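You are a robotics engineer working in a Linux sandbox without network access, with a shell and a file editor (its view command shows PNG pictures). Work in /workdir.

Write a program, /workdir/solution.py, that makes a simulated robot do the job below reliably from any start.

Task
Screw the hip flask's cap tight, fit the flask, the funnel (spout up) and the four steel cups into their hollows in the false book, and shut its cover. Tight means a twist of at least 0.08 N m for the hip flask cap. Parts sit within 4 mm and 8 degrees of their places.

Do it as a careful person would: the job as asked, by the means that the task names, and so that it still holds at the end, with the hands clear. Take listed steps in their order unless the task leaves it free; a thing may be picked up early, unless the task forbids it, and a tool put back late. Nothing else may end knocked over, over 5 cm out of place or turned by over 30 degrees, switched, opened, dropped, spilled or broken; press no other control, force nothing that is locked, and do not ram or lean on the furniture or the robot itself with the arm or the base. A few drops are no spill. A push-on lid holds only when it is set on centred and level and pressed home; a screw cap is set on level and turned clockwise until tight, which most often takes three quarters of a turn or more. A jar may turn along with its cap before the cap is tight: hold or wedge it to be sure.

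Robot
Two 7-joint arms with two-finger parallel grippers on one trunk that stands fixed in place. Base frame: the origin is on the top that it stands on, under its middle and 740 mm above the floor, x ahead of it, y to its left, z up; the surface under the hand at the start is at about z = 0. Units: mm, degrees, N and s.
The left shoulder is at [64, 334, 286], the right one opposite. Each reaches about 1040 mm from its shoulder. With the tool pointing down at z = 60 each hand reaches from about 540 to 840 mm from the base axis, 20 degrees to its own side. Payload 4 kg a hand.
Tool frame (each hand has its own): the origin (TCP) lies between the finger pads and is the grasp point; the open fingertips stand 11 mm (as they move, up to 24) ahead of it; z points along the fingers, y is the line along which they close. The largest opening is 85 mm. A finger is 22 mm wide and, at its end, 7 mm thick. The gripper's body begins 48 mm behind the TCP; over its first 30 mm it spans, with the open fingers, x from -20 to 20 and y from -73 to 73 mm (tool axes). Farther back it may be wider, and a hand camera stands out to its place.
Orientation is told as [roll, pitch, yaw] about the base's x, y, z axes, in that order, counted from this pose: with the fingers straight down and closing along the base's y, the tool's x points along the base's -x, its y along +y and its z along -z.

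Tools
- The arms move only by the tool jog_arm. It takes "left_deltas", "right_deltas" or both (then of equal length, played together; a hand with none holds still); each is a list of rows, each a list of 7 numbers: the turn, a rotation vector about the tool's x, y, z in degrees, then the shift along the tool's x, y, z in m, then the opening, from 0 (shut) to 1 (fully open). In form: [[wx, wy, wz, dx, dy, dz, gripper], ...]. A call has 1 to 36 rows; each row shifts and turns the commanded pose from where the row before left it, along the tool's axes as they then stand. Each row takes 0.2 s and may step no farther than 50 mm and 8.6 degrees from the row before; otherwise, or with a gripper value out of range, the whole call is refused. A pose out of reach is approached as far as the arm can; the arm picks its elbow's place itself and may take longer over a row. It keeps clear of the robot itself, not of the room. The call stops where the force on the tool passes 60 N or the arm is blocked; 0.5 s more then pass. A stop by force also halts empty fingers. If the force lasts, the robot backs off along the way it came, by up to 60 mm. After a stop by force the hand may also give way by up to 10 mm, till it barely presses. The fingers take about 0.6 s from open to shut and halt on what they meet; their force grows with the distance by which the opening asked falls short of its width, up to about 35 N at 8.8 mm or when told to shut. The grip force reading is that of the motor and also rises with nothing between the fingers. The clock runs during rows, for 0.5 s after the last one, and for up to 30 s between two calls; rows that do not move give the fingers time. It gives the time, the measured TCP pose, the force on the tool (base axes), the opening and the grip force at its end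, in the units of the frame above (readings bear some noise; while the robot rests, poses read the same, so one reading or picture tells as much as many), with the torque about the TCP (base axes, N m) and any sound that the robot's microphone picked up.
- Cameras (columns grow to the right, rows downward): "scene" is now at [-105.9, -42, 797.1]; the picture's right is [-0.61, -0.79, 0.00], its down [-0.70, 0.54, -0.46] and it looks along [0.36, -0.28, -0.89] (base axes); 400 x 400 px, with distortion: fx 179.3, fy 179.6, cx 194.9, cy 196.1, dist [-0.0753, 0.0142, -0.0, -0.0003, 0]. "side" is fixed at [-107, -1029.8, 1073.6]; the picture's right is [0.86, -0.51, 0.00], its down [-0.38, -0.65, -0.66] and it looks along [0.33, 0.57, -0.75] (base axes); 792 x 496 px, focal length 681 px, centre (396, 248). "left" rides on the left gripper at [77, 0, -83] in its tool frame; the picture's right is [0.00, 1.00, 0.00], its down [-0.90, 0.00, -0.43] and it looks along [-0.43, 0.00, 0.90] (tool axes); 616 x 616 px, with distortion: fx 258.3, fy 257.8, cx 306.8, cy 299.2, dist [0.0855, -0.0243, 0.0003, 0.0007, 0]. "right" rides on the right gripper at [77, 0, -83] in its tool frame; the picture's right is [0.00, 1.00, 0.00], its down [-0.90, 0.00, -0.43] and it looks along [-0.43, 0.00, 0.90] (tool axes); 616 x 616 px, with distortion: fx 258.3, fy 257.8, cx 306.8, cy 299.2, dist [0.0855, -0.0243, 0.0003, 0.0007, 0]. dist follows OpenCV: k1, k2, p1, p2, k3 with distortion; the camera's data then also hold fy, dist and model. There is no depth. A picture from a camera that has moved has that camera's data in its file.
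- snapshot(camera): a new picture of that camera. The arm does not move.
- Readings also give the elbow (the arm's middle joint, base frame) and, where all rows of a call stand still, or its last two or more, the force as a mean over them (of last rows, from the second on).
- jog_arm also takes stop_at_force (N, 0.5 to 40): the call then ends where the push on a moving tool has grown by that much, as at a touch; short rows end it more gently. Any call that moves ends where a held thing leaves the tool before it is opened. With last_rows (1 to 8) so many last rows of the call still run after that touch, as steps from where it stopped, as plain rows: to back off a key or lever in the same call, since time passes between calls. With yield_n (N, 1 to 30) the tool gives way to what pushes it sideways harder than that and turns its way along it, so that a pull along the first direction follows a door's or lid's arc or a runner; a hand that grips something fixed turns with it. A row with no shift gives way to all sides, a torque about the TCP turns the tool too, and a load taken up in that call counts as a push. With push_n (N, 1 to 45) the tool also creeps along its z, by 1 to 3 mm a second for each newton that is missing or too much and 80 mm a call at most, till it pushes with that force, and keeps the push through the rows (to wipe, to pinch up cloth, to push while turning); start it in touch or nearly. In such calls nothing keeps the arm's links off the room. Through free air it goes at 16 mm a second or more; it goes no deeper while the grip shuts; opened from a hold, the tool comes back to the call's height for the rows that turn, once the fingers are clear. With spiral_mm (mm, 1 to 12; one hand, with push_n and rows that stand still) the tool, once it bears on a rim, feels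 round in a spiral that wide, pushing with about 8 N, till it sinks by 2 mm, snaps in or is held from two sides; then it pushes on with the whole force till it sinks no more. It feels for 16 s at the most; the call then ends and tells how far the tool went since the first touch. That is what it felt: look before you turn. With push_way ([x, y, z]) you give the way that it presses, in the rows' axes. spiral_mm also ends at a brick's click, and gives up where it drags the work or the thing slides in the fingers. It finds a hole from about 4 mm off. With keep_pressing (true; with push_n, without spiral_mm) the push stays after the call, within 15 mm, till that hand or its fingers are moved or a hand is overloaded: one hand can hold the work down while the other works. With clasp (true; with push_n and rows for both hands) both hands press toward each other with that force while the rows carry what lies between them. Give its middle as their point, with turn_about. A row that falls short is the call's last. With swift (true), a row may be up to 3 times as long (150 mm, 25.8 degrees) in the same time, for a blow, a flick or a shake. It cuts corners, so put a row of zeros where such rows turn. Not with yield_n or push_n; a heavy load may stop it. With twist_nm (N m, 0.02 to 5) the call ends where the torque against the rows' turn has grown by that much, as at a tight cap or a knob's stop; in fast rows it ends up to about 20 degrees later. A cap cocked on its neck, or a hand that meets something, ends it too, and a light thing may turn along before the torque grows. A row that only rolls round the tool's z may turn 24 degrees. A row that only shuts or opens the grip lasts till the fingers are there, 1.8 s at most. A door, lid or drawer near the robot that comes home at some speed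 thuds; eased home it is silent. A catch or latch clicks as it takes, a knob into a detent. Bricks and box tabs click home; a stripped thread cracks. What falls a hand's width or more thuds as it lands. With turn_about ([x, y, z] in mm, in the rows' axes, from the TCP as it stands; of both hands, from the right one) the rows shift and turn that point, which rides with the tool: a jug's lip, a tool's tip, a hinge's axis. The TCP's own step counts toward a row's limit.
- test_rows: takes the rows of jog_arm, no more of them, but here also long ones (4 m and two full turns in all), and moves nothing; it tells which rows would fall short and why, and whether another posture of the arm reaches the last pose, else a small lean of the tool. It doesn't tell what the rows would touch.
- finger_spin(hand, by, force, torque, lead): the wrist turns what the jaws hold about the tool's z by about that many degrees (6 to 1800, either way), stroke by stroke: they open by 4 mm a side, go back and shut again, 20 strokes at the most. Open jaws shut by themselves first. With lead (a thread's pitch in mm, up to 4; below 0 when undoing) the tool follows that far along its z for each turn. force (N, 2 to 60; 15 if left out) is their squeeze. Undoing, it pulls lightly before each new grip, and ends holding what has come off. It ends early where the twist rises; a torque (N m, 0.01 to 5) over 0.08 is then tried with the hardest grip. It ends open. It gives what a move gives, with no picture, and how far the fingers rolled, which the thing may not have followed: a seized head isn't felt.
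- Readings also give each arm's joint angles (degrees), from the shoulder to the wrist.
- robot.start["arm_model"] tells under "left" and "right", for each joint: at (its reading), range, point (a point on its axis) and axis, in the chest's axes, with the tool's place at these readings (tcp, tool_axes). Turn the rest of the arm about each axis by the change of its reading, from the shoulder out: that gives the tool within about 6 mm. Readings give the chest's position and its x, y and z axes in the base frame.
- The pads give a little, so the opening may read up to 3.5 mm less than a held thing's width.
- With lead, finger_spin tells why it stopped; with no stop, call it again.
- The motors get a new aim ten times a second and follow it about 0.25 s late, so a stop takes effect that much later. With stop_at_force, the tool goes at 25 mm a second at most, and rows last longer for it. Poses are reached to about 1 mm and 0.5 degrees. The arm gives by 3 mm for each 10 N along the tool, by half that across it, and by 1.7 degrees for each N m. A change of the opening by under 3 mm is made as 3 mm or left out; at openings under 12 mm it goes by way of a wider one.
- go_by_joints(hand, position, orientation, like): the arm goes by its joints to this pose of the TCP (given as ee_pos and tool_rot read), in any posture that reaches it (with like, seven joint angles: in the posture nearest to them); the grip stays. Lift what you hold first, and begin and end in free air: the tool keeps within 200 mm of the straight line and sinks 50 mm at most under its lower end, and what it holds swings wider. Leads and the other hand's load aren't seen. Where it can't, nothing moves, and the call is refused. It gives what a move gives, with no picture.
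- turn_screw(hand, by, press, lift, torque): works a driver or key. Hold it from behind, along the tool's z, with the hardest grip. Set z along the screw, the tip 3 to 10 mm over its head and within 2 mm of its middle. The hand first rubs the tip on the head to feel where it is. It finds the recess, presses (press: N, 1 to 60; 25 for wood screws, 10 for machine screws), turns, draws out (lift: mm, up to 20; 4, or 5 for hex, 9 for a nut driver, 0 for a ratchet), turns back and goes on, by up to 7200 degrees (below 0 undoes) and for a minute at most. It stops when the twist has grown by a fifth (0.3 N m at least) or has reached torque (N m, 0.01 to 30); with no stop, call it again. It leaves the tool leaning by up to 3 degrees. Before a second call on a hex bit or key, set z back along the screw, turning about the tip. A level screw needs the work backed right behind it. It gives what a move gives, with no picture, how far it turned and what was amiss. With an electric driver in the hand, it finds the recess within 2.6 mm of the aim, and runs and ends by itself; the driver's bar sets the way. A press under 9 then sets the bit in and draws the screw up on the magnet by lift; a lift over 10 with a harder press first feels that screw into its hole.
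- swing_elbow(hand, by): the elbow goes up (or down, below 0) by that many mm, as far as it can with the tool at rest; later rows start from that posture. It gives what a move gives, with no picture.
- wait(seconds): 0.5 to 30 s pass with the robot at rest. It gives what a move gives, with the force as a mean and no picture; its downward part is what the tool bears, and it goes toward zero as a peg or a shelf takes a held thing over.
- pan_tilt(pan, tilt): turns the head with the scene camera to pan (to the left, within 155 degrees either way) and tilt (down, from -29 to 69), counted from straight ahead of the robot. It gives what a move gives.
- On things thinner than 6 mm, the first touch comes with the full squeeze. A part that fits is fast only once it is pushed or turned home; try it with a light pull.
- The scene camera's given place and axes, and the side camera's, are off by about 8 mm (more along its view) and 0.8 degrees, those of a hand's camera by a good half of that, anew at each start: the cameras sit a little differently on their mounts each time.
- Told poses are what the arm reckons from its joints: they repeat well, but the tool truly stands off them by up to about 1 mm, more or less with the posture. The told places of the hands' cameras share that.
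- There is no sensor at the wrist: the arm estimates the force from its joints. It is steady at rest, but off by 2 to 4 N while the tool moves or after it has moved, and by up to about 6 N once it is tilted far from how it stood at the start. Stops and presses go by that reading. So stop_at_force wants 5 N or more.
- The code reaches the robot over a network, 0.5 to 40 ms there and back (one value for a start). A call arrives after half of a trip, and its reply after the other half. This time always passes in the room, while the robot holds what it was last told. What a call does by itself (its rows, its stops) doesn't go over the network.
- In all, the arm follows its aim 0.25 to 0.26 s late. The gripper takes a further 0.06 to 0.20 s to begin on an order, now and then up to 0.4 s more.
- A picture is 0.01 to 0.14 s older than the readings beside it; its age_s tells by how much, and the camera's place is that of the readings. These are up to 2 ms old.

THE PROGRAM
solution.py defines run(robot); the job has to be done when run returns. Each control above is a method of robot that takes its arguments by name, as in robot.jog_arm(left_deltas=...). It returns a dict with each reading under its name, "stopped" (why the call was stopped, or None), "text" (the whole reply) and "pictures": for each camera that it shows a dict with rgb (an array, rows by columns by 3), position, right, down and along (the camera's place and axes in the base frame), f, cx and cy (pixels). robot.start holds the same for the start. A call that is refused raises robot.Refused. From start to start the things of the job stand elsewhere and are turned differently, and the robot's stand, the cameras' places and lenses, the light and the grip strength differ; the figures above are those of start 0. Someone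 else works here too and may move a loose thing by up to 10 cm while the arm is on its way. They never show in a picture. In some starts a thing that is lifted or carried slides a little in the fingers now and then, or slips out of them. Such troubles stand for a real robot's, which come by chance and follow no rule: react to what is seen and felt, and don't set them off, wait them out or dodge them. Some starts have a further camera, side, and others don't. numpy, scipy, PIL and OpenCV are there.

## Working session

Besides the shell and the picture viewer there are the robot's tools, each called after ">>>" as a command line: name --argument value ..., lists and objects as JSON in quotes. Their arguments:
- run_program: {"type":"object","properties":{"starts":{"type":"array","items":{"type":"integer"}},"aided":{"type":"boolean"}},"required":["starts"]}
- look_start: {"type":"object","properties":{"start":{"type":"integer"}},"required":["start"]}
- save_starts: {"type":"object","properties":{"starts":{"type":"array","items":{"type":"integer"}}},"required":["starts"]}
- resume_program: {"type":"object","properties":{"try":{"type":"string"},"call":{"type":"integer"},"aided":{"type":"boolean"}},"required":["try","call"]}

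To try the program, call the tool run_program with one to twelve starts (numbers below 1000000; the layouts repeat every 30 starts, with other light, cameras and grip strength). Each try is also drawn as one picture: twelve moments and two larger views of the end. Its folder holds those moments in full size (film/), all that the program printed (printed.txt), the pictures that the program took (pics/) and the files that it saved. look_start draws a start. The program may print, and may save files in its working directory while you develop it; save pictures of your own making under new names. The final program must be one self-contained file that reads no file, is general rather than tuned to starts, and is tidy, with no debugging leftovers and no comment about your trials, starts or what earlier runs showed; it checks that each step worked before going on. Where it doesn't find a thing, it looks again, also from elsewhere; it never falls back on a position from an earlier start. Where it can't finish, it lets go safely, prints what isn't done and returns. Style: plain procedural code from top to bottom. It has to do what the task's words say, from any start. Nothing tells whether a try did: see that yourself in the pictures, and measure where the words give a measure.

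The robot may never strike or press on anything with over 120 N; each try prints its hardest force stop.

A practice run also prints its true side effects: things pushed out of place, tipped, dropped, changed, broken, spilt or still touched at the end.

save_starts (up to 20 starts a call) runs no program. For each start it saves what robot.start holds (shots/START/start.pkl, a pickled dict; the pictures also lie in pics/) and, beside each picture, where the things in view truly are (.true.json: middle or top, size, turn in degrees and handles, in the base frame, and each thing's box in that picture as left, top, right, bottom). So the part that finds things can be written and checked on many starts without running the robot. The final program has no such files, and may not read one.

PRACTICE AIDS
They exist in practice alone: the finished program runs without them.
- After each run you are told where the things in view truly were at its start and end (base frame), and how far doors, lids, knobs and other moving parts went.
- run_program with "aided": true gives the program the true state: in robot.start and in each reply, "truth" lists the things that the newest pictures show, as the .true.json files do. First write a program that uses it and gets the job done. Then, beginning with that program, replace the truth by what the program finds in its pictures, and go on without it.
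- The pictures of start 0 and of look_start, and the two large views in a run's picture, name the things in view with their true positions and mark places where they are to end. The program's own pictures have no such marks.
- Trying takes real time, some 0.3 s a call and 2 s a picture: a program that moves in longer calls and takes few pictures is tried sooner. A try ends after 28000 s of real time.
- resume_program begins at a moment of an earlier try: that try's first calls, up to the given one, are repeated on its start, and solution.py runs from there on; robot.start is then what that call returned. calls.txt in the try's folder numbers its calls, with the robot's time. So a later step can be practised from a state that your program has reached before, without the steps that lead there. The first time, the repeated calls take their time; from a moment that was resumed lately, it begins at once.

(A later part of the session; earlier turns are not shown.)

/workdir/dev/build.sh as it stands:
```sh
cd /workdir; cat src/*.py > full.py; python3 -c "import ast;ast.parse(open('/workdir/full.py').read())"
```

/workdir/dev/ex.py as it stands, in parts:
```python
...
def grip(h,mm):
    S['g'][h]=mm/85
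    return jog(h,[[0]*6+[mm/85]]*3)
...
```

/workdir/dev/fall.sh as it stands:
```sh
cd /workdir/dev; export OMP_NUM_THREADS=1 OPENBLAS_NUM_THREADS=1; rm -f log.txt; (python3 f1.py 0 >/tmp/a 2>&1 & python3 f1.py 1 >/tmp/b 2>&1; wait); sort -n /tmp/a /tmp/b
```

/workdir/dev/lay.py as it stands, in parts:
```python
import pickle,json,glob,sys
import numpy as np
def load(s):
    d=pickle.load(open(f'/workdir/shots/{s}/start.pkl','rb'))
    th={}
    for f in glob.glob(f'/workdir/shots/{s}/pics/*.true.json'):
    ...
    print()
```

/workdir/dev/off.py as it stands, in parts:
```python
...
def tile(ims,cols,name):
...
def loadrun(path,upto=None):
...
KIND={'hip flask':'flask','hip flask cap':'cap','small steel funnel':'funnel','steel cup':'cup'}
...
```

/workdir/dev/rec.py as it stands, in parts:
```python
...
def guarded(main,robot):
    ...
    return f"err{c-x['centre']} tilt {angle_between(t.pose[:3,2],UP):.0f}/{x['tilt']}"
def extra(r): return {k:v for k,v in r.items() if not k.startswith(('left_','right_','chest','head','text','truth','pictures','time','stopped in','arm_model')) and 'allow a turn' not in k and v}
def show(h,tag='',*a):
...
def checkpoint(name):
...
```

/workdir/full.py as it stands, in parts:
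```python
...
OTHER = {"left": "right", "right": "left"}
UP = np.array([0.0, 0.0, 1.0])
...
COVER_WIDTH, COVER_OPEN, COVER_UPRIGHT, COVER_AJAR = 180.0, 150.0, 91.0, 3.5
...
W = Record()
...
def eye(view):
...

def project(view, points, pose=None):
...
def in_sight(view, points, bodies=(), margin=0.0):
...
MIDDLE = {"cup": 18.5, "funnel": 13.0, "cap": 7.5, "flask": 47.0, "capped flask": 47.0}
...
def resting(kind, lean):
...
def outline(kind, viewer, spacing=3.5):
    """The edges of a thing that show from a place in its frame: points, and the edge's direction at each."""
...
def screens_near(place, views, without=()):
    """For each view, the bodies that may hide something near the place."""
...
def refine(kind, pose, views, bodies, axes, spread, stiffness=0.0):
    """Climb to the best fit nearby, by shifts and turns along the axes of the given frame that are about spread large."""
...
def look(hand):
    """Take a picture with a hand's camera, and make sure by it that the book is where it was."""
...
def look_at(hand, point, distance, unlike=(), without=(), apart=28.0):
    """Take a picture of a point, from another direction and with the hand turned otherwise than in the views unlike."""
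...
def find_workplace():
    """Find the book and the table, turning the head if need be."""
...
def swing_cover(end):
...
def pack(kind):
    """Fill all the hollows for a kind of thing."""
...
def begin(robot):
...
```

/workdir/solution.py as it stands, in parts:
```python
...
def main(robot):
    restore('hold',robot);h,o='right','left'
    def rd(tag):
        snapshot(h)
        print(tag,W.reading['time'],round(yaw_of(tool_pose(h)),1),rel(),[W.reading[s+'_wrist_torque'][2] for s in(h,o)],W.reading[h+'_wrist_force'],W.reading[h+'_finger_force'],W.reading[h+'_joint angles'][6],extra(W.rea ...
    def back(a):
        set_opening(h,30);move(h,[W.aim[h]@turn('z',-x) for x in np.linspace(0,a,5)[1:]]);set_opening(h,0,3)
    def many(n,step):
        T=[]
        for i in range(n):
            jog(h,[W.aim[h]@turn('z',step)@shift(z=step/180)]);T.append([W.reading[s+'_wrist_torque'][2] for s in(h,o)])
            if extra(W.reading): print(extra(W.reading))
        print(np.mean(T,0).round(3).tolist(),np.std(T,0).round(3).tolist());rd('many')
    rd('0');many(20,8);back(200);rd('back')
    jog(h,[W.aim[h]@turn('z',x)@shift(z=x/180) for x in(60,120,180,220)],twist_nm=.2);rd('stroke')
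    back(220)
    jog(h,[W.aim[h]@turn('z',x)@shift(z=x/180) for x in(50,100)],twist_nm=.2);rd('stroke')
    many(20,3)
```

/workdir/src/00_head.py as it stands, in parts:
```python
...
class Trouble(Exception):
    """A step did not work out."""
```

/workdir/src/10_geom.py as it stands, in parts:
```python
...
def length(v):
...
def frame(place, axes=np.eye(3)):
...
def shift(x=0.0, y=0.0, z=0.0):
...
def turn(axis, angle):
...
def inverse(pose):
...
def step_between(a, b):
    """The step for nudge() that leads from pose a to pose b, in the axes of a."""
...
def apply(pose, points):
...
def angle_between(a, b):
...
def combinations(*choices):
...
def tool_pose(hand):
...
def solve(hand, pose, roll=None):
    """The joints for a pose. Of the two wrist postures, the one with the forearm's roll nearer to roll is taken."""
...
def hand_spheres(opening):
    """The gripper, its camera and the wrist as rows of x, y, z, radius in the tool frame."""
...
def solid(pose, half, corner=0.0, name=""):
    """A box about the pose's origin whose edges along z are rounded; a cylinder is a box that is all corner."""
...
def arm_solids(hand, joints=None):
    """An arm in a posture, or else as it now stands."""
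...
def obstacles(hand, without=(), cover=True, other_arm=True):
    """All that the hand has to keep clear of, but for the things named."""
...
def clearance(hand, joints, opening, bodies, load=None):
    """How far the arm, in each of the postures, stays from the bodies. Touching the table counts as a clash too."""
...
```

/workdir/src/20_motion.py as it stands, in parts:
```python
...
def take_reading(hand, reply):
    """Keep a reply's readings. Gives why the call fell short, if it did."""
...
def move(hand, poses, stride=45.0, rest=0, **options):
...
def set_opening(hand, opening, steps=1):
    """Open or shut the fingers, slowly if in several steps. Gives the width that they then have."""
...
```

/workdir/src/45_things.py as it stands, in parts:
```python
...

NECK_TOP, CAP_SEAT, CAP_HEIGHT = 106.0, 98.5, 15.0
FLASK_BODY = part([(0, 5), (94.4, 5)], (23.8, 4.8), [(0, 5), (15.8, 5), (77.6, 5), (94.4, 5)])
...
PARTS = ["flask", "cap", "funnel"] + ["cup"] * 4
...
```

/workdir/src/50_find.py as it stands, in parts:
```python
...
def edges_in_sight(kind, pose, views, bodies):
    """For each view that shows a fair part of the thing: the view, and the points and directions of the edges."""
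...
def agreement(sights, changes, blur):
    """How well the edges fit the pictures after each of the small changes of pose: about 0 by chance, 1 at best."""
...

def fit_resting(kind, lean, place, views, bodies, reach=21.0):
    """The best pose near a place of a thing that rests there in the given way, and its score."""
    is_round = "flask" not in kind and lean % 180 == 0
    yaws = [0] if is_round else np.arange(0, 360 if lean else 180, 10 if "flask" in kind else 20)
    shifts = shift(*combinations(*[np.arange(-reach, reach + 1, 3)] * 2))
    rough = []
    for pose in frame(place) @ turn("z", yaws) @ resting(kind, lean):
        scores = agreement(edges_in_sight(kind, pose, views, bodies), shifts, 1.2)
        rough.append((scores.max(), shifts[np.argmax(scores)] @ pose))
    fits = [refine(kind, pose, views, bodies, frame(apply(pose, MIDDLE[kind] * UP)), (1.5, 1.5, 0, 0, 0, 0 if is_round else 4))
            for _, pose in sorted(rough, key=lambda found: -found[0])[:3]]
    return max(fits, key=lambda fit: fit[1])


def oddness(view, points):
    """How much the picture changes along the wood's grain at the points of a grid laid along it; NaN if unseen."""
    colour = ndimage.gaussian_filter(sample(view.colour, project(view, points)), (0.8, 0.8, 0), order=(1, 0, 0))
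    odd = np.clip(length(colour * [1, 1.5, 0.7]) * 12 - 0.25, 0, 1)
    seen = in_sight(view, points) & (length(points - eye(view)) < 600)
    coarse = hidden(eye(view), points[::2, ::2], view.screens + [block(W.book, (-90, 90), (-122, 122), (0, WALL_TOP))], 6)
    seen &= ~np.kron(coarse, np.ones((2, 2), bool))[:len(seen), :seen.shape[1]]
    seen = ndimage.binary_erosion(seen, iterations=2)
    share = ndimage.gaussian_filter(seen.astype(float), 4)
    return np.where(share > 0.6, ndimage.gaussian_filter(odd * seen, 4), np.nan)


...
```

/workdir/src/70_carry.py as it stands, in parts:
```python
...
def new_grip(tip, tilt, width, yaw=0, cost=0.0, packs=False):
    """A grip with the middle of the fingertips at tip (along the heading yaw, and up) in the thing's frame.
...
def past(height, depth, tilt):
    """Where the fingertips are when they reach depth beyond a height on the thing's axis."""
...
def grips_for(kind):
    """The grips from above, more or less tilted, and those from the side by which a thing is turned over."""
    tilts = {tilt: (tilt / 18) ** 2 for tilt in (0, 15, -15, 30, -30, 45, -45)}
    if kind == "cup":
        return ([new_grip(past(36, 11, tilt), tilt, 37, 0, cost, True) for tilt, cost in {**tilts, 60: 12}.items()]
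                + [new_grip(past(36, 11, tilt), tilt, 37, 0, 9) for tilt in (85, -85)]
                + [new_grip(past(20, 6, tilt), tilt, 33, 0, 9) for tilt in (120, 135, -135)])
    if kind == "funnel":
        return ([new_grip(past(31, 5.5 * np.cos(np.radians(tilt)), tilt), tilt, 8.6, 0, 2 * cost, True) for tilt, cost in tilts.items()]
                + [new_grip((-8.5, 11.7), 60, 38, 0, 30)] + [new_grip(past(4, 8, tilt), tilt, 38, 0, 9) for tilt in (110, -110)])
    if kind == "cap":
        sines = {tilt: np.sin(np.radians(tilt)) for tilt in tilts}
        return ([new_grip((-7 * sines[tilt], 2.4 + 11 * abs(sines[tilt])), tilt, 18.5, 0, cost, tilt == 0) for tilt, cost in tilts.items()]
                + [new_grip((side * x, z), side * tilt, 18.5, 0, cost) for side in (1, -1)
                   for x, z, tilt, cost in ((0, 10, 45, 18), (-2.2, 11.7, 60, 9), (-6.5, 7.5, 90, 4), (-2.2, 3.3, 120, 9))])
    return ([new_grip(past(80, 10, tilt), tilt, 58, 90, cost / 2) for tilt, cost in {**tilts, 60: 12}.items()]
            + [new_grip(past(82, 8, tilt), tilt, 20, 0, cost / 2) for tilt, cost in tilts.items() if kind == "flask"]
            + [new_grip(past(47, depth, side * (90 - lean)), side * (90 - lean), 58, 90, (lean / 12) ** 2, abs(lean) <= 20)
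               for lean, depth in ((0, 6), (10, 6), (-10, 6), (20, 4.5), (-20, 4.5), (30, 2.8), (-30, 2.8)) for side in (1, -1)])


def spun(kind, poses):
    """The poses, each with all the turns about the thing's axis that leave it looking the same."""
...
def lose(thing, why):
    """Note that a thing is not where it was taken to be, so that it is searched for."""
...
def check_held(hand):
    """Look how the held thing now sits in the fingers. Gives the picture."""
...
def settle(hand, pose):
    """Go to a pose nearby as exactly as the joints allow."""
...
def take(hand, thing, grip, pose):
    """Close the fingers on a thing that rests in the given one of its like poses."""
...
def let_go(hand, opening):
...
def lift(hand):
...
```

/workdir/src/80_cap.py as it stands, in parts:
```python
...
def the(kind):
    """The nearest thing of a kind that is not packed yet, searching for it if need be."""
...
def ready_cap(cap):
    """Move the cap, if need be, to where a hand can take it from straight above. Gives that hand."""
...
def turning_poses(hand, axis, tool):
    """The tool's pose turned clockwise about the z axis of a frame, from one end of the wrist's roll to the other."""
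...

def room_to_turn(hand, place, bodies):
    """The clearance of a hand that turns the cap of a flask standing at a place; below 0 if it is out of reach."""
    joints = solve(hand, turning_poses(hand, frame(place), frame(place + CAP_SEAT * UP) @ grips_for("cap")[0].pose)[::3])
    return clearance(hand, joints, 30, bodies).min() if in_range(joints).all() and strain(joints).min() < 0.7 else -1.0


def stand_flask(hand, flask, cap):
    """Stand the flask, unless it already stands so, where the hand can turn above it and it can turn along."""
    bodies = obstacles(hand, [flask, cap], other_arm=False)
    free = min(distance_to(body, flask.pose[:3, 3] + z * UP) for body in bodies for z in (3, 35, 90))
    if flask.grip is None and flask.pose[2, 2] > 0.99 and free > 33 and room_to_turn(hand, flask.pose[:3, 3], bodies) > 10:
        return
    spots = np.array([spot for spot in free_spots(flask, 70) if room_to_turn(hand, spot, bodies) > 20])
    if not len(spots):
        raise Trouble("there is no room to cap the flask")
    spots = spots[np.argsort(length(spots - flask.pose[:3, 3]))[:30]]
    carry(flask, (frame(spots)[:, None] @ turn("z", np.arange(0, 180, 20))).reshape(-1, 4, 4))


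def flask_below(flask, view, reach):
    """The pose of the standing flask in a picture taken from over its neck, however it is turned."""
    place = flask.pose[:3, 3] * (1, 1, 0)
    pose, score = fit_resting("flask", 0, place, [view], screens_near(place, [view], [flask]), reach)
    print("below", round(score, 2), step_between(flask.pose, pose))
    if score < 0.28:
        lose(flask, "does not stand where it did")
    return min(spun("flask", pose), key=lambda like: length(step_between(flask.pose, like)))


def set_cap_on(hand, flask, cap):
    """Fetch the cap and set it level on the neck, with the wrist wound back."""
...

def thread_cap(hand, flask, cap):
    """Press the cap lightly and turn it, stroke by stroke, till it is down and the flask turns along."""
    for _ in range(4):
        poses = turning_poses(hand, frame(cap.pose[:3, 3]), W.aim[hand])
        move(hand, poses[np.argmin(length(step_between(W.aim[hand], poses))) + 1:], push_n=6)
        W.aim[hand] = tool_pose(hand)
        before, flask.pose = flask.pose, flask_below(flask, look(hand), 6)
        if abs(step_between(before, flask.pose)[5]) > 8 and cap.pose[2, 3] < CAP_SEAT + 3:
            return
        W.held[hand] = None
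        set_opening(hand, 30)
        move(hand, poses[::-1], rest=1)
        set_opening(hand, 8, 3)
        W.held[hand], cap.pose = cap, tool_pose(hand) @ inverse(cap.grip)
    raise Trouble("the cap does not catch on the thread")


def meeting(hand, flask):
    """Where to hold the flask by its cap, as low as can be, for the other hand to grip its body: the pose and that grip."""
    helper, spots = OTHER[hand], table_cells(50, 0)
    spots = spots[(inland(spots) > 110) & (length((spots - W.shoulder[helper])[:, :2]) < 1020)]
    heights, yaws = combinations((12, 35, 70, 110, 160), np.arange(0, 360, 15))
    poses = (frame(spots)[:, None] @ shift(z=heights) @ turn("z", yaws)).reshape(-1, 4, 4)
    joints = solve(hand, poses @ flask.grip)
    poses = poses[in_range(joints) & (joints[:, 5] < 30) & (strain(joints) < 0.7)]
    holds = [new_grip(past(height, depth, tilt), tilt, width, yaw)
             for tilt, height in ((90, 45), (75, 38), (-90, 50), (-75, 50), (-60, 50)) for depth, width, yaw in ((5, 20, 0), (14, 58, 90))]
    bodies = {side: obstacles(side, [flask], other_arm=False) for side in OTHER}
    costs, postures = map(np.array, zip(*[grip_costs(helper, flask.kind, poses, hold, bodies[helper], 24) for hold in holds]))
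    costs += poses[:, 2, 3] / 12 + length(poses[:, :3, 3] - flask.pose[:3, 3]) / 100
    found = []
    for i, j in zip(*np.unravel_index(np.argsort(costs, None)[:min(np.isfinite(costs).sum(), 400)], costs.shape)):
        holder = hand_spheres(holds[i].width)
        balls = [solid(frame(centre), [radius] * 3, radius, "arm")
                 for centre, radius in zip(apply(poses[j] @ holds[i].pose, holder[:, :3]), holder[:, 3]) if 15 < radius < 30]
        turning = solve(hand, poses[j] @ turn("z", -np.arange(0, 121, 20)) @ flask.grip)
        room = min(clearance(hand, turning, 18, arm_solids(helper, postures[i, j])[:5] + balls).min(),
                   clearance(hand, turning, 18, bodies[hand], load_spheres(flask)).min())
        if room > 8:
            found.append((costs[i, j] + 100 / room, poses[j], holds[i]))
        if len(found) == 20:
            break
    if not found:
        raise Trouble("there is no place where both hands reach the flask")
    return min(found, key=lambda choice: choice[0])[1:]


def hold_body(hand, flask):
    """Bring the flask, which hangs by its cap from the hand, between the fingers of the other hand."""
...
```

>>> resume_program --try "018_start9" --call 94 --aided true

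```text
start 9: the program ran to its end; ended at 181 s after 30 calls; force stops 0; side effects: wk flask is still touched; picture: runs/021_start9/film.png
truly, at the start (base frame, mm): false book middle [387.0, -287.0, 24.0], turned -77.0 degrees; hip flask middle [272.0, -589.0, 53.0], turned 12.0 degrees; small steel funnel middle [363.0, -573.0, 19.0], turned -133.0 degrees; steel cup middle [285.0, -454.0, 18.0], turned -139.0 degrees; steel cup middle [483.0, -529.0, 18.0], turned 156.0 degrees; steel cup middle [158.0, -81.0, 18.0], turned 53.0 degrees; steel cup middle [31.0, -206.0, 18.0], turned 104.0 degrees; hip flask cap middle [373.0, -664.0, 8.0], turned -16.0 degrees; book cover middle [349.0, -123.0, 94.0], turned to 150.0 degrees (shut 0.0, open 150.0)
truly, at the end (base frame, mm): false book middle [387.0, -287.0, 24.0], turned -77.0 degrees; hip flask middle [614.0, -479.0, 89.0], turned -75.0 degrees; small steel funnel middle [363.0, -573.0, 19.0], turned -133.0 degrees; steel cup middle [285.0, -454.0, 18.0], turned -139.0 degrees; steel cup middle [483.0, -529.0, 18.0], turned 156.0 degrees; steel cup middle [158.0, -81.0, 18.0], turned 53.0 degrees; steel cup middle [31.0, -206.0, 18.0], turned 104.0 degrees; hip flask cap middle [615.0, -479.0, 141.0], turned -151.0 degrees; book cover middle [349.0, -123.0, 94.0], turned to 150.0 degrees (shut 0.0, open 150.0)
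truly, parts that move: book cover turns from 0 (shut) to 150 (open) degrees: 150 at the start, 150 to 150 on the way, 150 at the end
0 151.0 86.0 (-75.0, 41.0, 53.0) [0.05, 0.0] [1.5, 0.3, -0.1] 27.3 92.3 
[0.047, 0.055] [0.11, 0.161]
many 165.4 -73.9 (-75.0, -119.0, 52.0) [0.04, 0.12] [-0.5, 1.0, -1.6] 26.5 -48.1 
back 173.7 126.1 (-75.0, -119.0, 52.0) [-0.01, 0.14] [-0.2, -0.1, -0.5] 27.7 126.8 
stroke 175.9 93.4 (-75.0, -151.0, 52.0) [0.13, 0.29] [0.8, -1.7, -1.0] 28.1 98.2 {'stopped': 'stopped in row 5 (right hand): the torque grew by the amount asked; the commanded pose is now the measured one'}
Traceback (most recent call last):
  File "/workdir/dev/rec.py", line 28, in guarded
    try: main(Spy(robot))
         ~~~~^^^^^^^^^^^^
  File "solution.py", line 21, in main
    back(220)
    ~~~~^^^^^
  File "solution.py", line 12, in back
    set_opening(h,30);move(h,[W.aim[h]@turn('z',-x) for x in np.linspace(0,a,5)[1:]]);set_opening(h,0,3)
                      ~~~~^^^^^^^^^^^^^^^^^^^^^^^^^^^^^^^^^^^^^^^^^^^^^^^^^^^^^^^^^^^
  File "/workdir/full.py", line 353, in move
    raise Trouble(f"the {hand} hand did not get there: {why}")
full.Trouble: the right hand did not get there: right hand out of reach, approached as far as the arm can: row 15 (row 15: joint 6, 7 at its end (1 is at the shoulder); short by 1.0 mm and 7.0 degrees)

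real 58 sim 181.3
```

```bash
cd /workdir && python3 - <<'E'
s=open('solution.py').read()
i=s.index("    rd('0');many")
s=s[:i]+'''    def st(a,**k): jog(h,[W.aim[h]@turn('z',x)@shift(z=x/180) for x in np.linspace(0,a,5)[1:]],**k);rd('stroke')
    st(200,twist_nm=.45);back(200);st(200,twist_nm=.45);back(200);st(20)
    for i in range(8): st(3)
    many(25,2);st(60,twist_nm=.45)
'''
open('solution.py','w').write(s)
E
```

```text
(no output)
```

>>> resume_program --try "018_start9" --call 94 --aided true

```text
start 9: the program ran to its end; ended at 210 s after 56 calls; force stops 0; side effects: wk flask is still touched; wk cap is still touched; picture: runs/022_start9/film.png
truly, at the start (base frame, mm): false book middle [387.0, -287.0, 24.0], turned -77.0 degrees; hip flask middle [272.0, -589.0, 53.0], turned 12.0 degrees; small steel funnel middle [363.0, -573.0, 19.0], turned -133.0 degrees; steel cup middle [285.0, -454.0, 18.0], turned -139.0 degrees; steel cup middle [483.0, -529.0, 18.0], turned 156.0 degrees; steel cup middle [158.0, -81.0, 18.0], turned 53.0 degrees; steel cup middle [31.0, -206.0, 18.0], turned 104.0 degrees; hip flask cap middle [373.0, -664.0, 8.0], turned -16.0 degrees; book cover middle [349.0, -123.0, 94.0], turned to 150.0 degrees (shut 0.0, open 150.0)
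truly, at the end (base frame, mm): false book middle [387.0, -287.0, 24.0], turned -77.0 degrees; hip flask middle [614.0, -478.0, 89.0], turned -75.0 degrees; small steel funnel middle [363.0, -573.0, 19.0], turned -133.0 degrees; steel cup middle [285.0, -454.0, 18.0], turned -139.0 degrees; steel cup middle [483.0, -529.0, 18.0], turned 156.0 degrees; steel cup middle [158.0, -81.0, 18.0], turned 53.0 degrees; steel cup middle [31.0, -206.0, 18.0], turned 104.0 degrees; hip flask cap middle [614.0, -478.0, 139.0], turned -33.0 degrees; book cover middle [349.0, -123.0, 94.0], turned to 150.0 degrees (shut 0.0, open 150.0)
truly, parts that move: book cover turns from 0 (shut) to 150 (open) degrees: 150 at the start, 150 to 150 on the way, 150 at the end
stroke 156.4 -113.6 (-75.0, -158.0, 52.0) [0.13, 0.11] [-0.8, -0.7, -2.6] 26.9 -83.1 
stroke 169.7 -113.5 (-75.0, 1.0, 51.0) [0.16, -0.01] [0.8, -1.7, 0.3] 27.4 -82.9 
stroke 179.3 66.6 (-76.0, -18.0, 51.0) [0.21, 0.06] [0.0, -0.4, -0.9] 27.4 75.2 
stroke 180.7 63.7 (-76.0, -21.0, 51.0) [0.14, -0.02] [-0.9, -0.7, 0.3] 28.0 72.6 
stroke 182.0 60.6 (-75.0, -22.0, 51.0) [0.09, 0.13] [-2.1, 0.3, 0.6] 27.9 69.9 
stroke 183.4 57.6 (-75.0, -22.0, 51.0) [0.16, -0.13] [-2.3, 0.6, -0.1] 27.6 67.1 
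stroke 184.7 54.5 (-76.0, -23.0, 51.0) [0.0, -0.2] [-2.0, 0.1, 0.2] 28.0 64.5 
stroke 186.1 51.6 (-76.0, -25.0, 50.0) [0.12, -0.01] [-1.7, -0.7, 0.1] 27.9 61.9 
stroke 187.4 48.6 (-76.0, -28.0, 51.0) [0.19, 0.13] [0.9, -0.9, -1.4] 27.6 59.5 
stroke 188.7 45.6 (-76.0, -30.0, 51.0) [0.21, 0.16] [-2.0, 0.4, 0.7] 28.0 56.9 
stroke 190.1 42.4 (-75.0, -33.0, 51.0) [0.14, 0.0] [0.2, -1.4, -0.5] 27.7 54.0 
[0.226, -0.139] [0.103, 0.145]
many 207.7 -7.1 (-76.0, -33.0, 51.0) [0.23, -0.31] [1.4, -0.3, -1.0] 27.7 10.8 
stroke 209.8 -67.6 (-75.0, -33.0, 50.0) [0.24, -0.19] [-0.8, -0.5, 0.9] 27.7 -42.5 
real 111 sim 209.8
```

```bash
cd /workdir && python3 - <<'E'
s=open('solution.py').read()
i=s.index("    st(200,twist_nm=.45);back")
s=s[:i]+'''    def rock(tag,n=9):
        T={1:[],-1:[]}
        for i in range(n):
            for d in(1,-1):
                for j in range(5):
                    jog(h,[W.aim[h]@turn('z',d*(8 if j==0 else 3))]);T[d].append([W.reading[s+'_wrist_torque'][2] for s in(h,o)])
                    if extra(W.reading): print(extra(W.reading))
        print('ROCK',tag,np.mean(T[1],0).round(3).tolist(),np.mean(T[-1],0).round(3).tolist())
    st(30);rock(316);st(170);back(100);rock(486);st(100);back(200);st(100);rock(686)
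    set_opening(h,30);rock('free')
'''
open('solution.py','w').write(s)
E
```

```text
(no output)
```

>>> resume_program --try "018_start9" --call 94 --aided true

```text
start 9: the program ran to its end; ended at 435 s after 375 calls; force stops 0; side effects: wk flask is still touched; picture: runs/023_start9/film.png
truly, at the start (base frame, mm): false book middle [387.0, -287.0, 24.0], turned -77.0 degrees; hip flask middle [272.0, -589.0, 53.0], turned 12.0 degrees; small steel funnel middle [363.0, -573.0, 19.0], turned -133.0 degrees; steel cup middle [285.0, -454.0, 18.0], turned -139.0 degrees; steel cup middle [483.0, -529.0, 18.0], turned 156.0 degrees; steel cup middle [158.0, -81.0, 18.0], turned 53.0 degrees; steel cup middle [31.0, -206.0, 18.0], turned 104.0 degrees; hip flask cap middle [373.0, -664.0, 8.0], turned -16.0 degrees; book cover middle [349.0, -123.0, 94.0], turned to 150.0 degrees (shut 0.0, open 150.0)
truly, at the end (base frame, mm): false book middle [387.0, -287.0, 24.0], turned -77.0 degrees; hip flask middle [614.0, -479.0, 89.0], turned -75.0 degrees; small steel funnel middle [363.0, -573.0, 19.0], turned -133.0 degrees; steel cup middle [285.0, -454.0, 18.0], turned -139.0 degrees; steel cup middle [483.0, -529.0, 18.0], turned 156.0 degrees; steel cup middle [158.0, -81.0, 18.0], turned 53.0 degrees; steel cup middle [31.0, -206.0, 18.0], turned 104.0 degrees; hip flask cap middle [614.0, -479.0, 140.0], turned 2.0 degrees; book cover middle [349.0, -123.0, 94.0], turned to 150.0 degrees (shut 0.0, open 150.0)
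truly, parts that move: book cover turns from 0 (shut) to 150 (open) degrees: 150 at the start, 150 to 150 on the way, 150 at the end
stroke 152.4 56.4 (-75.0, 11.0, 52.0) [0.06, 0.04] [-0.4, -1.5, -1.2] 26.3 66.2 
ROCK 316 [0.06, 0.134] [0.036, 0.142]
stroke 221.6 -113.6 (-75.0, -158.0, 51.0) [-0.19, -0.05] [-0.9, -0.3, -3.2] 26.8 -82.9 
ROCK 486 [0.068, 0.086] [0.063, 0.099]
stroke 293.4 -113.8 (-75.0, 102.0, 51.0) [-0.02, 0.1] [-0.5, -2.0, 0.1] 28.0 -83.4 
stroke 304.8 -13.8 (-75.0, 2.0, 51.0) [0.07, 0.33] [-1.2, 1.6, 0.8] 27.6 4.9 
ROCK 686 [0.124, 0.091] [0.064, 0.158]
ROCK free [0.1, 0.05] [0.058, 0.053]
real 485 sim 434.6
```

```bash
cd /workdir
python3 - <<'E'
p='src/80_cap.py';s=open(p).read()
a=s.index("def thread_cap");b=s.index("def meeting")
s=s[:a]+'''def start_cap():
    """Set the cap on the standing flask and give it its first turn. It has caught if the flask can be lifted by it."""
    flask, cap = the("flask"), the("cap")
    hand = ready_cap(cap)
    stand_flask(hand, flask)
    set_cap_on(hand, flask, cap)
    move(hand, rest_of_turn(hand, turning_poses(hand, frame(cap.pose[:3, 3]), W.aim[hand])), push_n=6)
    W.aim[hand] = tool_pose(hand)
    flask.pose = flask_below(flask, look(hand), 6)
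    hanging = inverse(tool_pose(hand)) @ flask.pose
    move(hand, [shift(z=z) @ W.aim[hand] for z in (3, 10, 30)], 10, rest=1)
    view = look(hand)
    bodies = screens_near(flask.pose[:3, 3], [view], [flask, cap])
    left_behind, lifted = (refine("flask", pose, [view], bodies, pose, (1.5, 1.5, 1.5, 0, 0, 4))[1]
                           for pose in (flask.pose, view.tool @ hanging))
    print("lift", round(left_behind, 2), round(lifted, 2))
    if lifted < left_behind:
        raise Trouble("the cap has not caught on the thread")
    W.things = [thing for thing in W.things if thing is not cap]
    W.parts = ["capped flask"] + PARTS[2:]
    W.held[hand], W.grip[hand] = flask, grips_for("capped flask")[0]
    flask.kind, flask.pose, flask.grip, flask.views = "capped flask", view.tool @ hanging, inverse(hanging), []


'''+s[b:]
s=s.replace('''def room_to_turn''','''def rest_of_turn(hand, poses):
    return poses[np.argmin(length(step_between(W.aim[hand], poses))):]


def room_to_turn''')
s=s.replace("def stand_flask(hand, flask, cap)","def stand_flask(hand, flask)").replace("obstacles(hand, [flask, cap], other_arm=False)","obstacles(hand, [flask], other_arm=False)")
s=s.replace('''    print("below", round(score, 2), step_between(flask.pose, pose))\n''','')
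s=s.replace('''        holder = hand_spheres(holds[i].width)
        balls = [solid(frame(centre), [radius] * 3, radius, "arm")
                 for centre, radius in zip(apply(poses[j] @ holds[i].pose, holder[:, :3]), holder[:, 3]) if 15 < radius < 30]
''','').replace("arm_solids(helper, postures[i, j])[:5] + balls","arm_solids(helper, postures[i, j])[:7]")
s+='''def tighten_cap():
    """Hold the flask's body in one hand and turn the cap with the other till the wrist feels that it is tight."""
    flask = the("capped flask")
    by_cap = grips_for(flask.kind)[0]
    hand = next((hand for hand in OTHER if W.held[hand] is flask and W.grip[hand].width == by_cap.width), None)
    if hand is None:
        hand = min(OTHER, key=lambda hand: length(W.shoulder[hand] - W.book[:3, 3]))
        stand_flask(hand, flask)
        take(hand, flask, by_cap, min(spun(flask.kind, flask.pose), key=lambda pose: abs(solve(hand, pose @ by_cap.pose)[5])))
        lift(hand)
    helper, hold = OTHER[hand], hold_body(hand, flask)
    poses = turning_poses(hand, flask.pose, W.aim[hand])
    clear = clearance(hand, solve(hand, poses), 30, obstacles(hand, other_arm=False) + arm_solids(helper)[:7]) > 4
    runs = np.cumsum(~clear)
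    poses = poses[clear & (runs == runs[-len(rest_of_turn(hand, poses))])]
    hand_over(hand, hold)
    turned, stroke = 0, rest_of_turn(hand, poses)
    while turned < 450:
        move(hand, shift(z=-PITCH * (turned + 8 * np.arange(len(stroke))).clip(0, 450) / 360) @ stroke)
        turned, stroke = turned + 8 * (len(stroke) - 1), poses
        if turned < 450:
            stroke = poses[-(470 - turned) // 8 - 1:]
            set_opening(hand, 30)
            move(hand, shift(z=-PITCH * turned / 360) @ stroke[::-1])
            set_opening(hand, 0, 2)
    for torque in (0.2, 0.2, 0.15, 0.15, 0.1):
        why = take_reading(hand, W.robot.finger_spin(hand=hand, by=120, force=30, torque=torque, lead=PITCH))
        W.aim[hand], W.opening[hand] = tool_pose(hand), W.reading[hand + "_width"]
        if why and "torque asked for" in why:
            break
    else:
        raise Trouble("the cap does not get tight")
    if abs(W.reading[helper + "_width"] - hold.width) > 4.5:
        lose(flask, "has slipped out of the fingers")
    W.tight = True
    settle(hand, shift(z=-PITCH * 1.2) @ rest_of_turn(hand, poses)[0])
    if abs(set_opening(hand, 0, 3) - by_cap.width) > 4.5:
        raise Trouble("the cap is not between the fingers")
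    hand_over(helper, by_cap)
    let_go(helper, hold.width + 24)
    check_held(hand)


'''
s=s.replace("def tighten_cap():",'''def hand_over(hand, grip):
    """Note that what a hand held is now borne by the other one."""
    thing, taker = W.held[hand], OTHER[hand]
    W.held[hand], W.held[taker], W.grip[taker] = None, thing, grip
    thing.grip = inverse(thing.pose) @ tool_pose(taker)


def tighten_cap():''')
open(p,'w').write(s)
p='src/45_things.py';s=open(p).read()
s=s.replace("NECK_TOP, CAP_SEAT, CAP_HEIGHT = 106.0, 98.5, 15.0","NECK_TOP, CAP_SEAT, CAP_HEIGHT, PITCH = 106.0, 95.8, 15.0, 2.0")
open(p,'w').write(s)
p='src/70_carry.py';s=open(p).read()
s=s.replace("    return ([new_grip(past(80, 10, tilt), tilt, 58","    return ([new_grip((0, CAP_SEAT + 2.4), 0, 18.5, 0, 6)] * (kind != \"flask\")\n            + [new_grip(past(80, 10, tilt), tilt, 58")
open(p,'w').write(s)
E
cat > dev/sol_cap.py <<'E'
import sys; sys.path.insert(0,'/workdir/dev')
from rec import *
def run(robot): guarded(main,robot)
def main(robot):
    begin(robot);find_workplace()
    start_cap();tighten_cap();print([(t['centre'],t['yaw']) for t in W.truth if 'flask' in t['name']]);checkpoint('tight')
    for k in('capped flask','funnel','cup'): pack(k)
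    checkpoint('packed')
    V=[]
    for i in range(3): V.append(look_at('right',apply(W.book,(0,0,25)),230,V))
    swing_cover(COVER_AJAR)
    look_at('right',apply(W.book,(0,0,25)),230)
E
sh dev/build.sh; cp dev/sol_cap.py solution.py
```

```text
(no output)
```

>>> run_program --starts '[9]' --aided true

```text
start 9: the program ran to its end; ended at 257 s after 157 calls; force stops 0; side effects: wk flask is still touched; picture: runs/024_start9/film.png
truly, at the start (base frame, mm): false book middle [387.0, -287.0, 24.0], turned -77.0 degrees; hip flask middle [272.0, -589.0, 53.0], turned 12.0 degrees; small steel funnel middle [363.0, -573.0, 19.0], turned -133.0 degrees; steel cup middle [285.0, -454.0, 18.0], turned -139.0 degrees; steel cup middle [483.0, -529.0, 18.0], turned 156.0 degrees; steel cup middle [158.0, -81.0, 18.0], turned 53.0 degrees; steel cup middle [31.0, -206.0, 18.0], turned 104.0 degrees; hip flask cap middle [373.0, -664.0, 8.0], turned -16.0 degrees; book cover middle [349.0, -123.0, 94.0], turned to 150.0 degrees (shut 0.0, open 150.0)
truly, at the end (base frame, mm): false book middle [387.0, -287.0, 24.0], turned -77.0 degrees; hip flask middle [329.0, -271.0, 73.0], turned -77.0 degrees; small steel funnel middle [363.0, -573.0, 19.0], turned -133.0 degrees; steel cup middle [285.0, -454.0, 18.0], turned -139.0 degrees; steel cup middle [483.0, -529.0, 18.0], turned 156.0 degrees; steel cup middle [158.0, -81.0, 18.0], turned 53.0 degrees; steel cup middle [31.0, -206.0, 18.0], turned 104.0 degrees; hip flask cap middle [378.0, -260.0, 75.0], turned -76.0 degrees; book cover middle [349.0, -123.0, 94.0], turned to 150.0 degrees (shut 0.0, open 150.0)
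truly, parts that move: book cover turns from 0 (shut) to 150 (open) degrees: 150 at the start, 150 to 150 on the way, 150 at the end
lift 0.46 0.62
[([614.0, -479.0, 85.0], -75.0), ([614.0, -479.0, 136.0], -32.0)]
CHECKPOINT tight 103
py", line 28, in guarded
    try: main(Spy(robot))
         ~~~~^^^^^^^^^^^^
  File "solution.py", line 7, in main
    for k in('capped flask','funnel','cup'): pack(k)
                                             ~~~~^^^
  File "/workdir/full.py", line 1779, in pack
    thing.hollow = empty[carry(thing, W.book @ np.array(empty), packing=True)]
                         ~~~~~^^^^^^^^^^^^^^^^^^^^^^^^^^^^^^^^^^^^^^^^^^^^^^^
  File "/workdir/full.py", line 1483, in carry
    make_move(thing, plan, packing and plan.final)
    ~~~~~~~~~^^^^^^^^^^^^^^^^^^^^^^^^^^^^^^^^^^^^^
  File "/workdir/full.py", line 1472, in make_move
    set_down(plan.hand, plan.target, in_book)
    ~~~~~~~~^^^^^^^^^^^^^^^^^^^^^^^^^^^^^^^^^
  File "/workdir/full.py", line 1458, in set_down
    raise Trouble(f"the {thing.kind} does not go down into its place")
full.Trouble: the capped flask does not go down into its place

real 359 sim 257.1
```

```bash
cd /workdir && sed -i "s/def extra(r): return {k:v for/def extra(r): return {k:str(v).replace('stopped in row','row').replace('the force on the tool changed by as much as was asked','FORCE').split('; the commanded')[0] for/" dev/rec.py; awk '$1>75' runs/024_start9/log.txt | sed 's/the force on the tool changed.*//' | cut -c1-150
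```

```text
76.6 identify [ 372 -663] cap 0 0.74 n4 (3s)
76.6 identify [ 290 -589] flask 0 0.55 n4 
76.6 search missing [] pics 14 (77s)
84.1 check_resting cap [0.64, 0.67] err[-0.2 -0.2 -0.5] tilt 0/0 
89.5 take right cap tilt 0 w18.5 f26.9 (10s)
91.2 check_held 0.53 w18.5 [-1.5  0.   0.6  1.4] err[-0.9 -0.3 -0.7] tilt 2/0 pic15 
93.9 check_held 0.51 w18.5 [-0.3  0.1  0.3  0.7] err[0.4 0.  0.1] tilt 1/2 pic16 
97.6 check_held 0.54 w18.5 [-1.   0.1  1.   0.1] err[-0.  -0.5 -1.7] tilt 1/1 pic17 
112.9 meeting [ 614 -478   35] tilt -75 w20 (8s)
129.9 check_held 0.68 w18.5 [-0.3 -0.2  0.   0.4] err[0.1 0.9 2.4] tilt 1/0 pic20 
186.7 take_reading right [615.8, -477.5, 156.9] {'stopped': 'the twist at the wrist rose to the torque asked for', 'fingers rolled': 27.0, 'strokes': 
193.1 check_held 0.71 w18.5 [2.2 0.5 0.2 0.1] err[-1.  -0.1  0.4] tilt 0/0 pic21 
193.1 plan_carry capped flask [ 612 -479   32] right tilt 0 w18.5 cost 34 cover 150 final False to [ 685 -407    0] 
193.1 detour NOWAY [ -43.8   73.5   60.2 -127.5   39.1  -36.4] [120.  -17.6 114.4  -0.   83.2 -90. ] 
204.1 check_held 0.72 w18.5 [1.6 0.5 0.8 0.2] err[-0.4  0.1 -0.5] tilt 0/0 pic22 
210.6 check_resting capped flask [0.71, 0.71] err[-0.3 -0.5  0. ] tilt 0/0 
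210.6 plan_carry capped flask [ 684 -407    0] right tilt 80 w58 cost 13 cover 150 final True to [ 293 -277   17] 
220.3 swing_elbow right -> 221.6
221.6 check_resting capped flask [0.71, 0.71] err[ 0.  -0.5  0. ] tilt 0/0 
228.7 take right capped flask tilt 80 w58.0 f26.8 (15s)
230.4 check_held 0.37 w58.0 [-2.2 -0.3  1.6 -1. ] err[ 0.3  1.1 15.7] tilt 1/0 pic25 
237.0 check_held 0.33 w58.0 [-9.5 -0.3  2.1  3.9] err[13.6  3.9  0.8] tilt 85/84 pic26 
238.7 check_held 0.31 w58.0 [-9.2 -0.1  1.8  3.9] err[14.7  3.9 -0.4] tilt 90/89 pic27 
243.3 take_reading right [350.5, -265.2, 36.1] {'stopped': "stopped in row 6 (right hand): 
244.2 check_held 0.35 w58.0 [-5.4  0.  -0.1 -2.9] err[16.8  3.8 -1.1] tilt 96/95 pic28 
247.4 take_reading right [346.6, -266.0, 39.8] {'stopped': "stopped in row 4 (right hand): 
248.3 check_held 0.28 w58.0 [-5.   0.  -0.2 -5.4] err[16.7  3.5 -0. ] tilt 92/91 pic29 
250.8 take_reading right [346.9, -265.8, 39.0] {'stopped': "stopped in row 5 (right hand): 
251.8 check_held 0.29 w58.0 [ -4.4   0.1  -0.1 -10.8] err[15.1  3.5 -1.5] tilt 95/93 pic30 
255.8 take_reading right [346.0, -266.1, 42.2] {'stopped': "stopped in row 3 (right hand): 
```

```bash
cd /workdir/dev && cat > pv.py <<'E'
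# pv.py RUN idx... : pictures with the believed outlines
from off import *
V=loadrun(sys.argv[1]);ims=[]
for i in map(int,sys.argv[2:]):
    v=V[i];W.mount=v.d['mount'];im=v.rgb[...,::-1].copy()
    for t in v.d['things']:
        p=apply(t.pose,outline(t.kind,apply(inverse(t.pose),eye(v)))[0])
        for q,o in zip(project(v,p),in_sight(v,p,v.screens)): cv2.circle(im,np.clip(q*16,-9999,99999).round().astype(int).tolist(),14,(0,255,0) if o else (0,0,255),-1,cv2.LINE_AA,4)
    cv2.putText(im,f'{i} {v.tag[-3:-1]}',(5,20),0,.6,(255,0,0),2)
    n=616 if len(sys.argv)<5 else 420;ims.append(cv2.resize(im,(n,n),interpolation=cv2.INTER_AREA))
tile(ims,min(3,len(ims)),'a')
E
python3 pv.py 024_start9 19 25 27; grep -n "22[0-9]\.\|230\." ../runs/024_start9/calls.txt | cut -c1-80
```

```text
121:121 220.3 s jog_arm
122:122 221.6 s swing_elbow
123:123 221.6 s snapshot
124:124 221.8 s test_rows
125:125 223.1 s jog_arm
126:126 225.0 s jog_arm
127:127 225.9 s jog_arm
128:128 228.7 s jog_arm
129:129 230.4 s jog_arm
130:130 230.4 s snapshot
131:131 230.6 s test_rows
```

View /workdir/v/a.png

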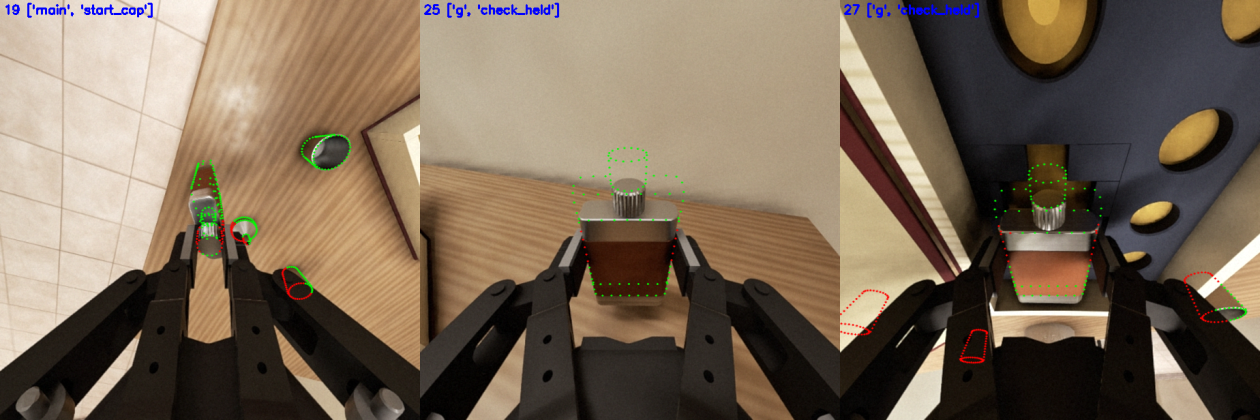

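```bash
cd /workdir && python3 - <<'E'
p='src/50_find.py';s=open(p).read()
a=s.index("def fit_resting");b=s.index("def oddness")
s=s[:a]+'''def rough_fits(kind, poses, shifts, views, bodies, count=3):
    """The few best of the poses, each moved by whichever of the shifts suits it best."""
    scores = np.array([agreement(edges_in_sight(kind, pose, views, bodies), shifts, 1.2) for pose in poses])
    return [shifts[np.argmax(scores[i])] @ poses[i] for i in np.argsort(-scores.max(1))[:count]]


def fit_resting(kind, lean, place, views, bodies, reach=21.0):
    """The best pose near a place of a thing that rests there in the given way, and its score."""
    is_round = "flask" not in kind and lean % 180 == 0
    yaws = [0] if is_round else np.arange(0, 360 if lean else 180, 10 if "flask" in kind else 20)
    shifts = shift(*combinations(*[np.arange(-reach, reach + 1, 3)] * 2))
    fits = [refine(kind, pose, views, bodies, frame(apply(pose, MIDDLE[kind] * UP)), (1.5, 1.5, 0, 0, 0, 0 if is_round else 4))
            for pose in rough_fits(kind, frame(place) @ turn("z", yaws) @ resting(kind, lean), shifts, views, bodies)]
    return max(fits, key=lambda fit: fit[1])


def fit_held(thing, view):
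    """The best pose of a held thing, which may have slid and turned between the pads, and its score."""
    pads = view.tool @ shift(z=14)
    bodies = screens_near(pads[:3, 3], [view], [thing])
    x, z = combinations(np.arange(-26, 27, 2), np.arange(-9, 19, 3))
    turned = pads @ turn("y", np.arange(-42, 43, 6)) @ inverse(pads) @ thing.pose
    starts = [thing.pose] + rough_fits(thing.kind, turned, pads @ shift(x, 0, z) @ inverse(pads), [view], bodies)
    fits = [refine(thing.kind, pose, [view], bodies, pads, (1.7, 0.59, 1.7, 0, 3.9, 0), 0.008) for pose in starts]
    return max(fits, key=lambda fit: fit[1] + 0.05 * (fit is fits[0]))


'''+s[b:]
open(p,'w').write(s)
E
sh dev/build.sh; cd dev; cat > t7.py <<'E'
# in-hand fits against truth
from off import *
HALF={'flask':53,'cap':7.5,'funnel':19,'cup':18.5}
for run in sys.argv[1:]:
  V=loadrun(run)
  for i,v in enumerate(V):
    if 'check_held' not in v.tag or v.name not in OTHER or not v.d['held'][v.name]: continue
    W.mount=v.d['mount'];W.things=v.d['things'];t=W.things[v.d['held'][v.name][0]];t0=time.time()
    pose,sc=fit_held(t,v);k=t.kind.split()[-1];c=apply(pose,HALF[k]*UP)
    x=min([x for x in v.truth if KIND.get(x['name'])==k],key=lambda x:length(c-x['centre']))
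    print(i,t.kind,round(sc,2),c-x['centre'],round(angle_between(pose[:3,2],UP)),x['tilt'],round(time.time()-t0,2))
E
python3 t7.py 024_start9; sh fall.sh | cut -c1-230
```

```text
15 cap 0.53 [-0.8 -0.3 -0.7] 1 0 0.13
16 cap 0.52 [0.3 0.1 0.3] 1 2 0.12
17 cap 0.54 [ 0.  -0.6 -1.8] 1 1 0.12
20 capped flask 0.68 [0.  0.9 2.2] 1 0 0.17
21 capped flask 0.72 [-0.9  0.1 -0.2] 0 0 0.18
22 capped flask 0.72 [-0.4  0.  -0.2] 0 0 0.17
25 capped flask 0.7 [0.2 0.3 0.2] 0 0 0.18
26 capped flask 0.68 [-1.   0.4  0.1] 84 84 0.18
27 capped flask 0.66 [0.3 0.4 0.5] 89 89 0.18
28 capped flask 0.69 [-0.3 -0.8  0.1] 96 95 0.18
29 capped flask 0.66 [ 0.5 -0.4  0.8] 91 91 0.18
30 capped flask 0.65 [-1.  -0.6 -0.6] 94 93 0.18
    stand_flask(h,flask,cap);set_cap_on(h,flask,cap);W.things=[x for x in W.things if x is not cap];W.parts=['capped flask']+PARTS[2:];flask.kind='capped flask'
    stand_flask(h,flask,cap);set_cap_on(h,flask,cap);W.things=[x for x in W.things if x is not cap];W.parts=['capped flask']+PARTS[2:];flask.kind='capped flask'
    ~~~~~~~~~~~^^^^^^^^^^^^^
    ~~~~~~~~~~~^^^^^^^^^^^^^
  File "/workdir/dev/f1.py", line 13, in <module>
  File "/workdir/dev/f1.py", line 13, in <module>
Traceback (most recent call last):
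Traceback (most recent call last):
TypeError: stand_flask() takes 2 positional arguments but 3 were given
TypeError: stand_flask() takes 2 positional arguments but 3 were given
```

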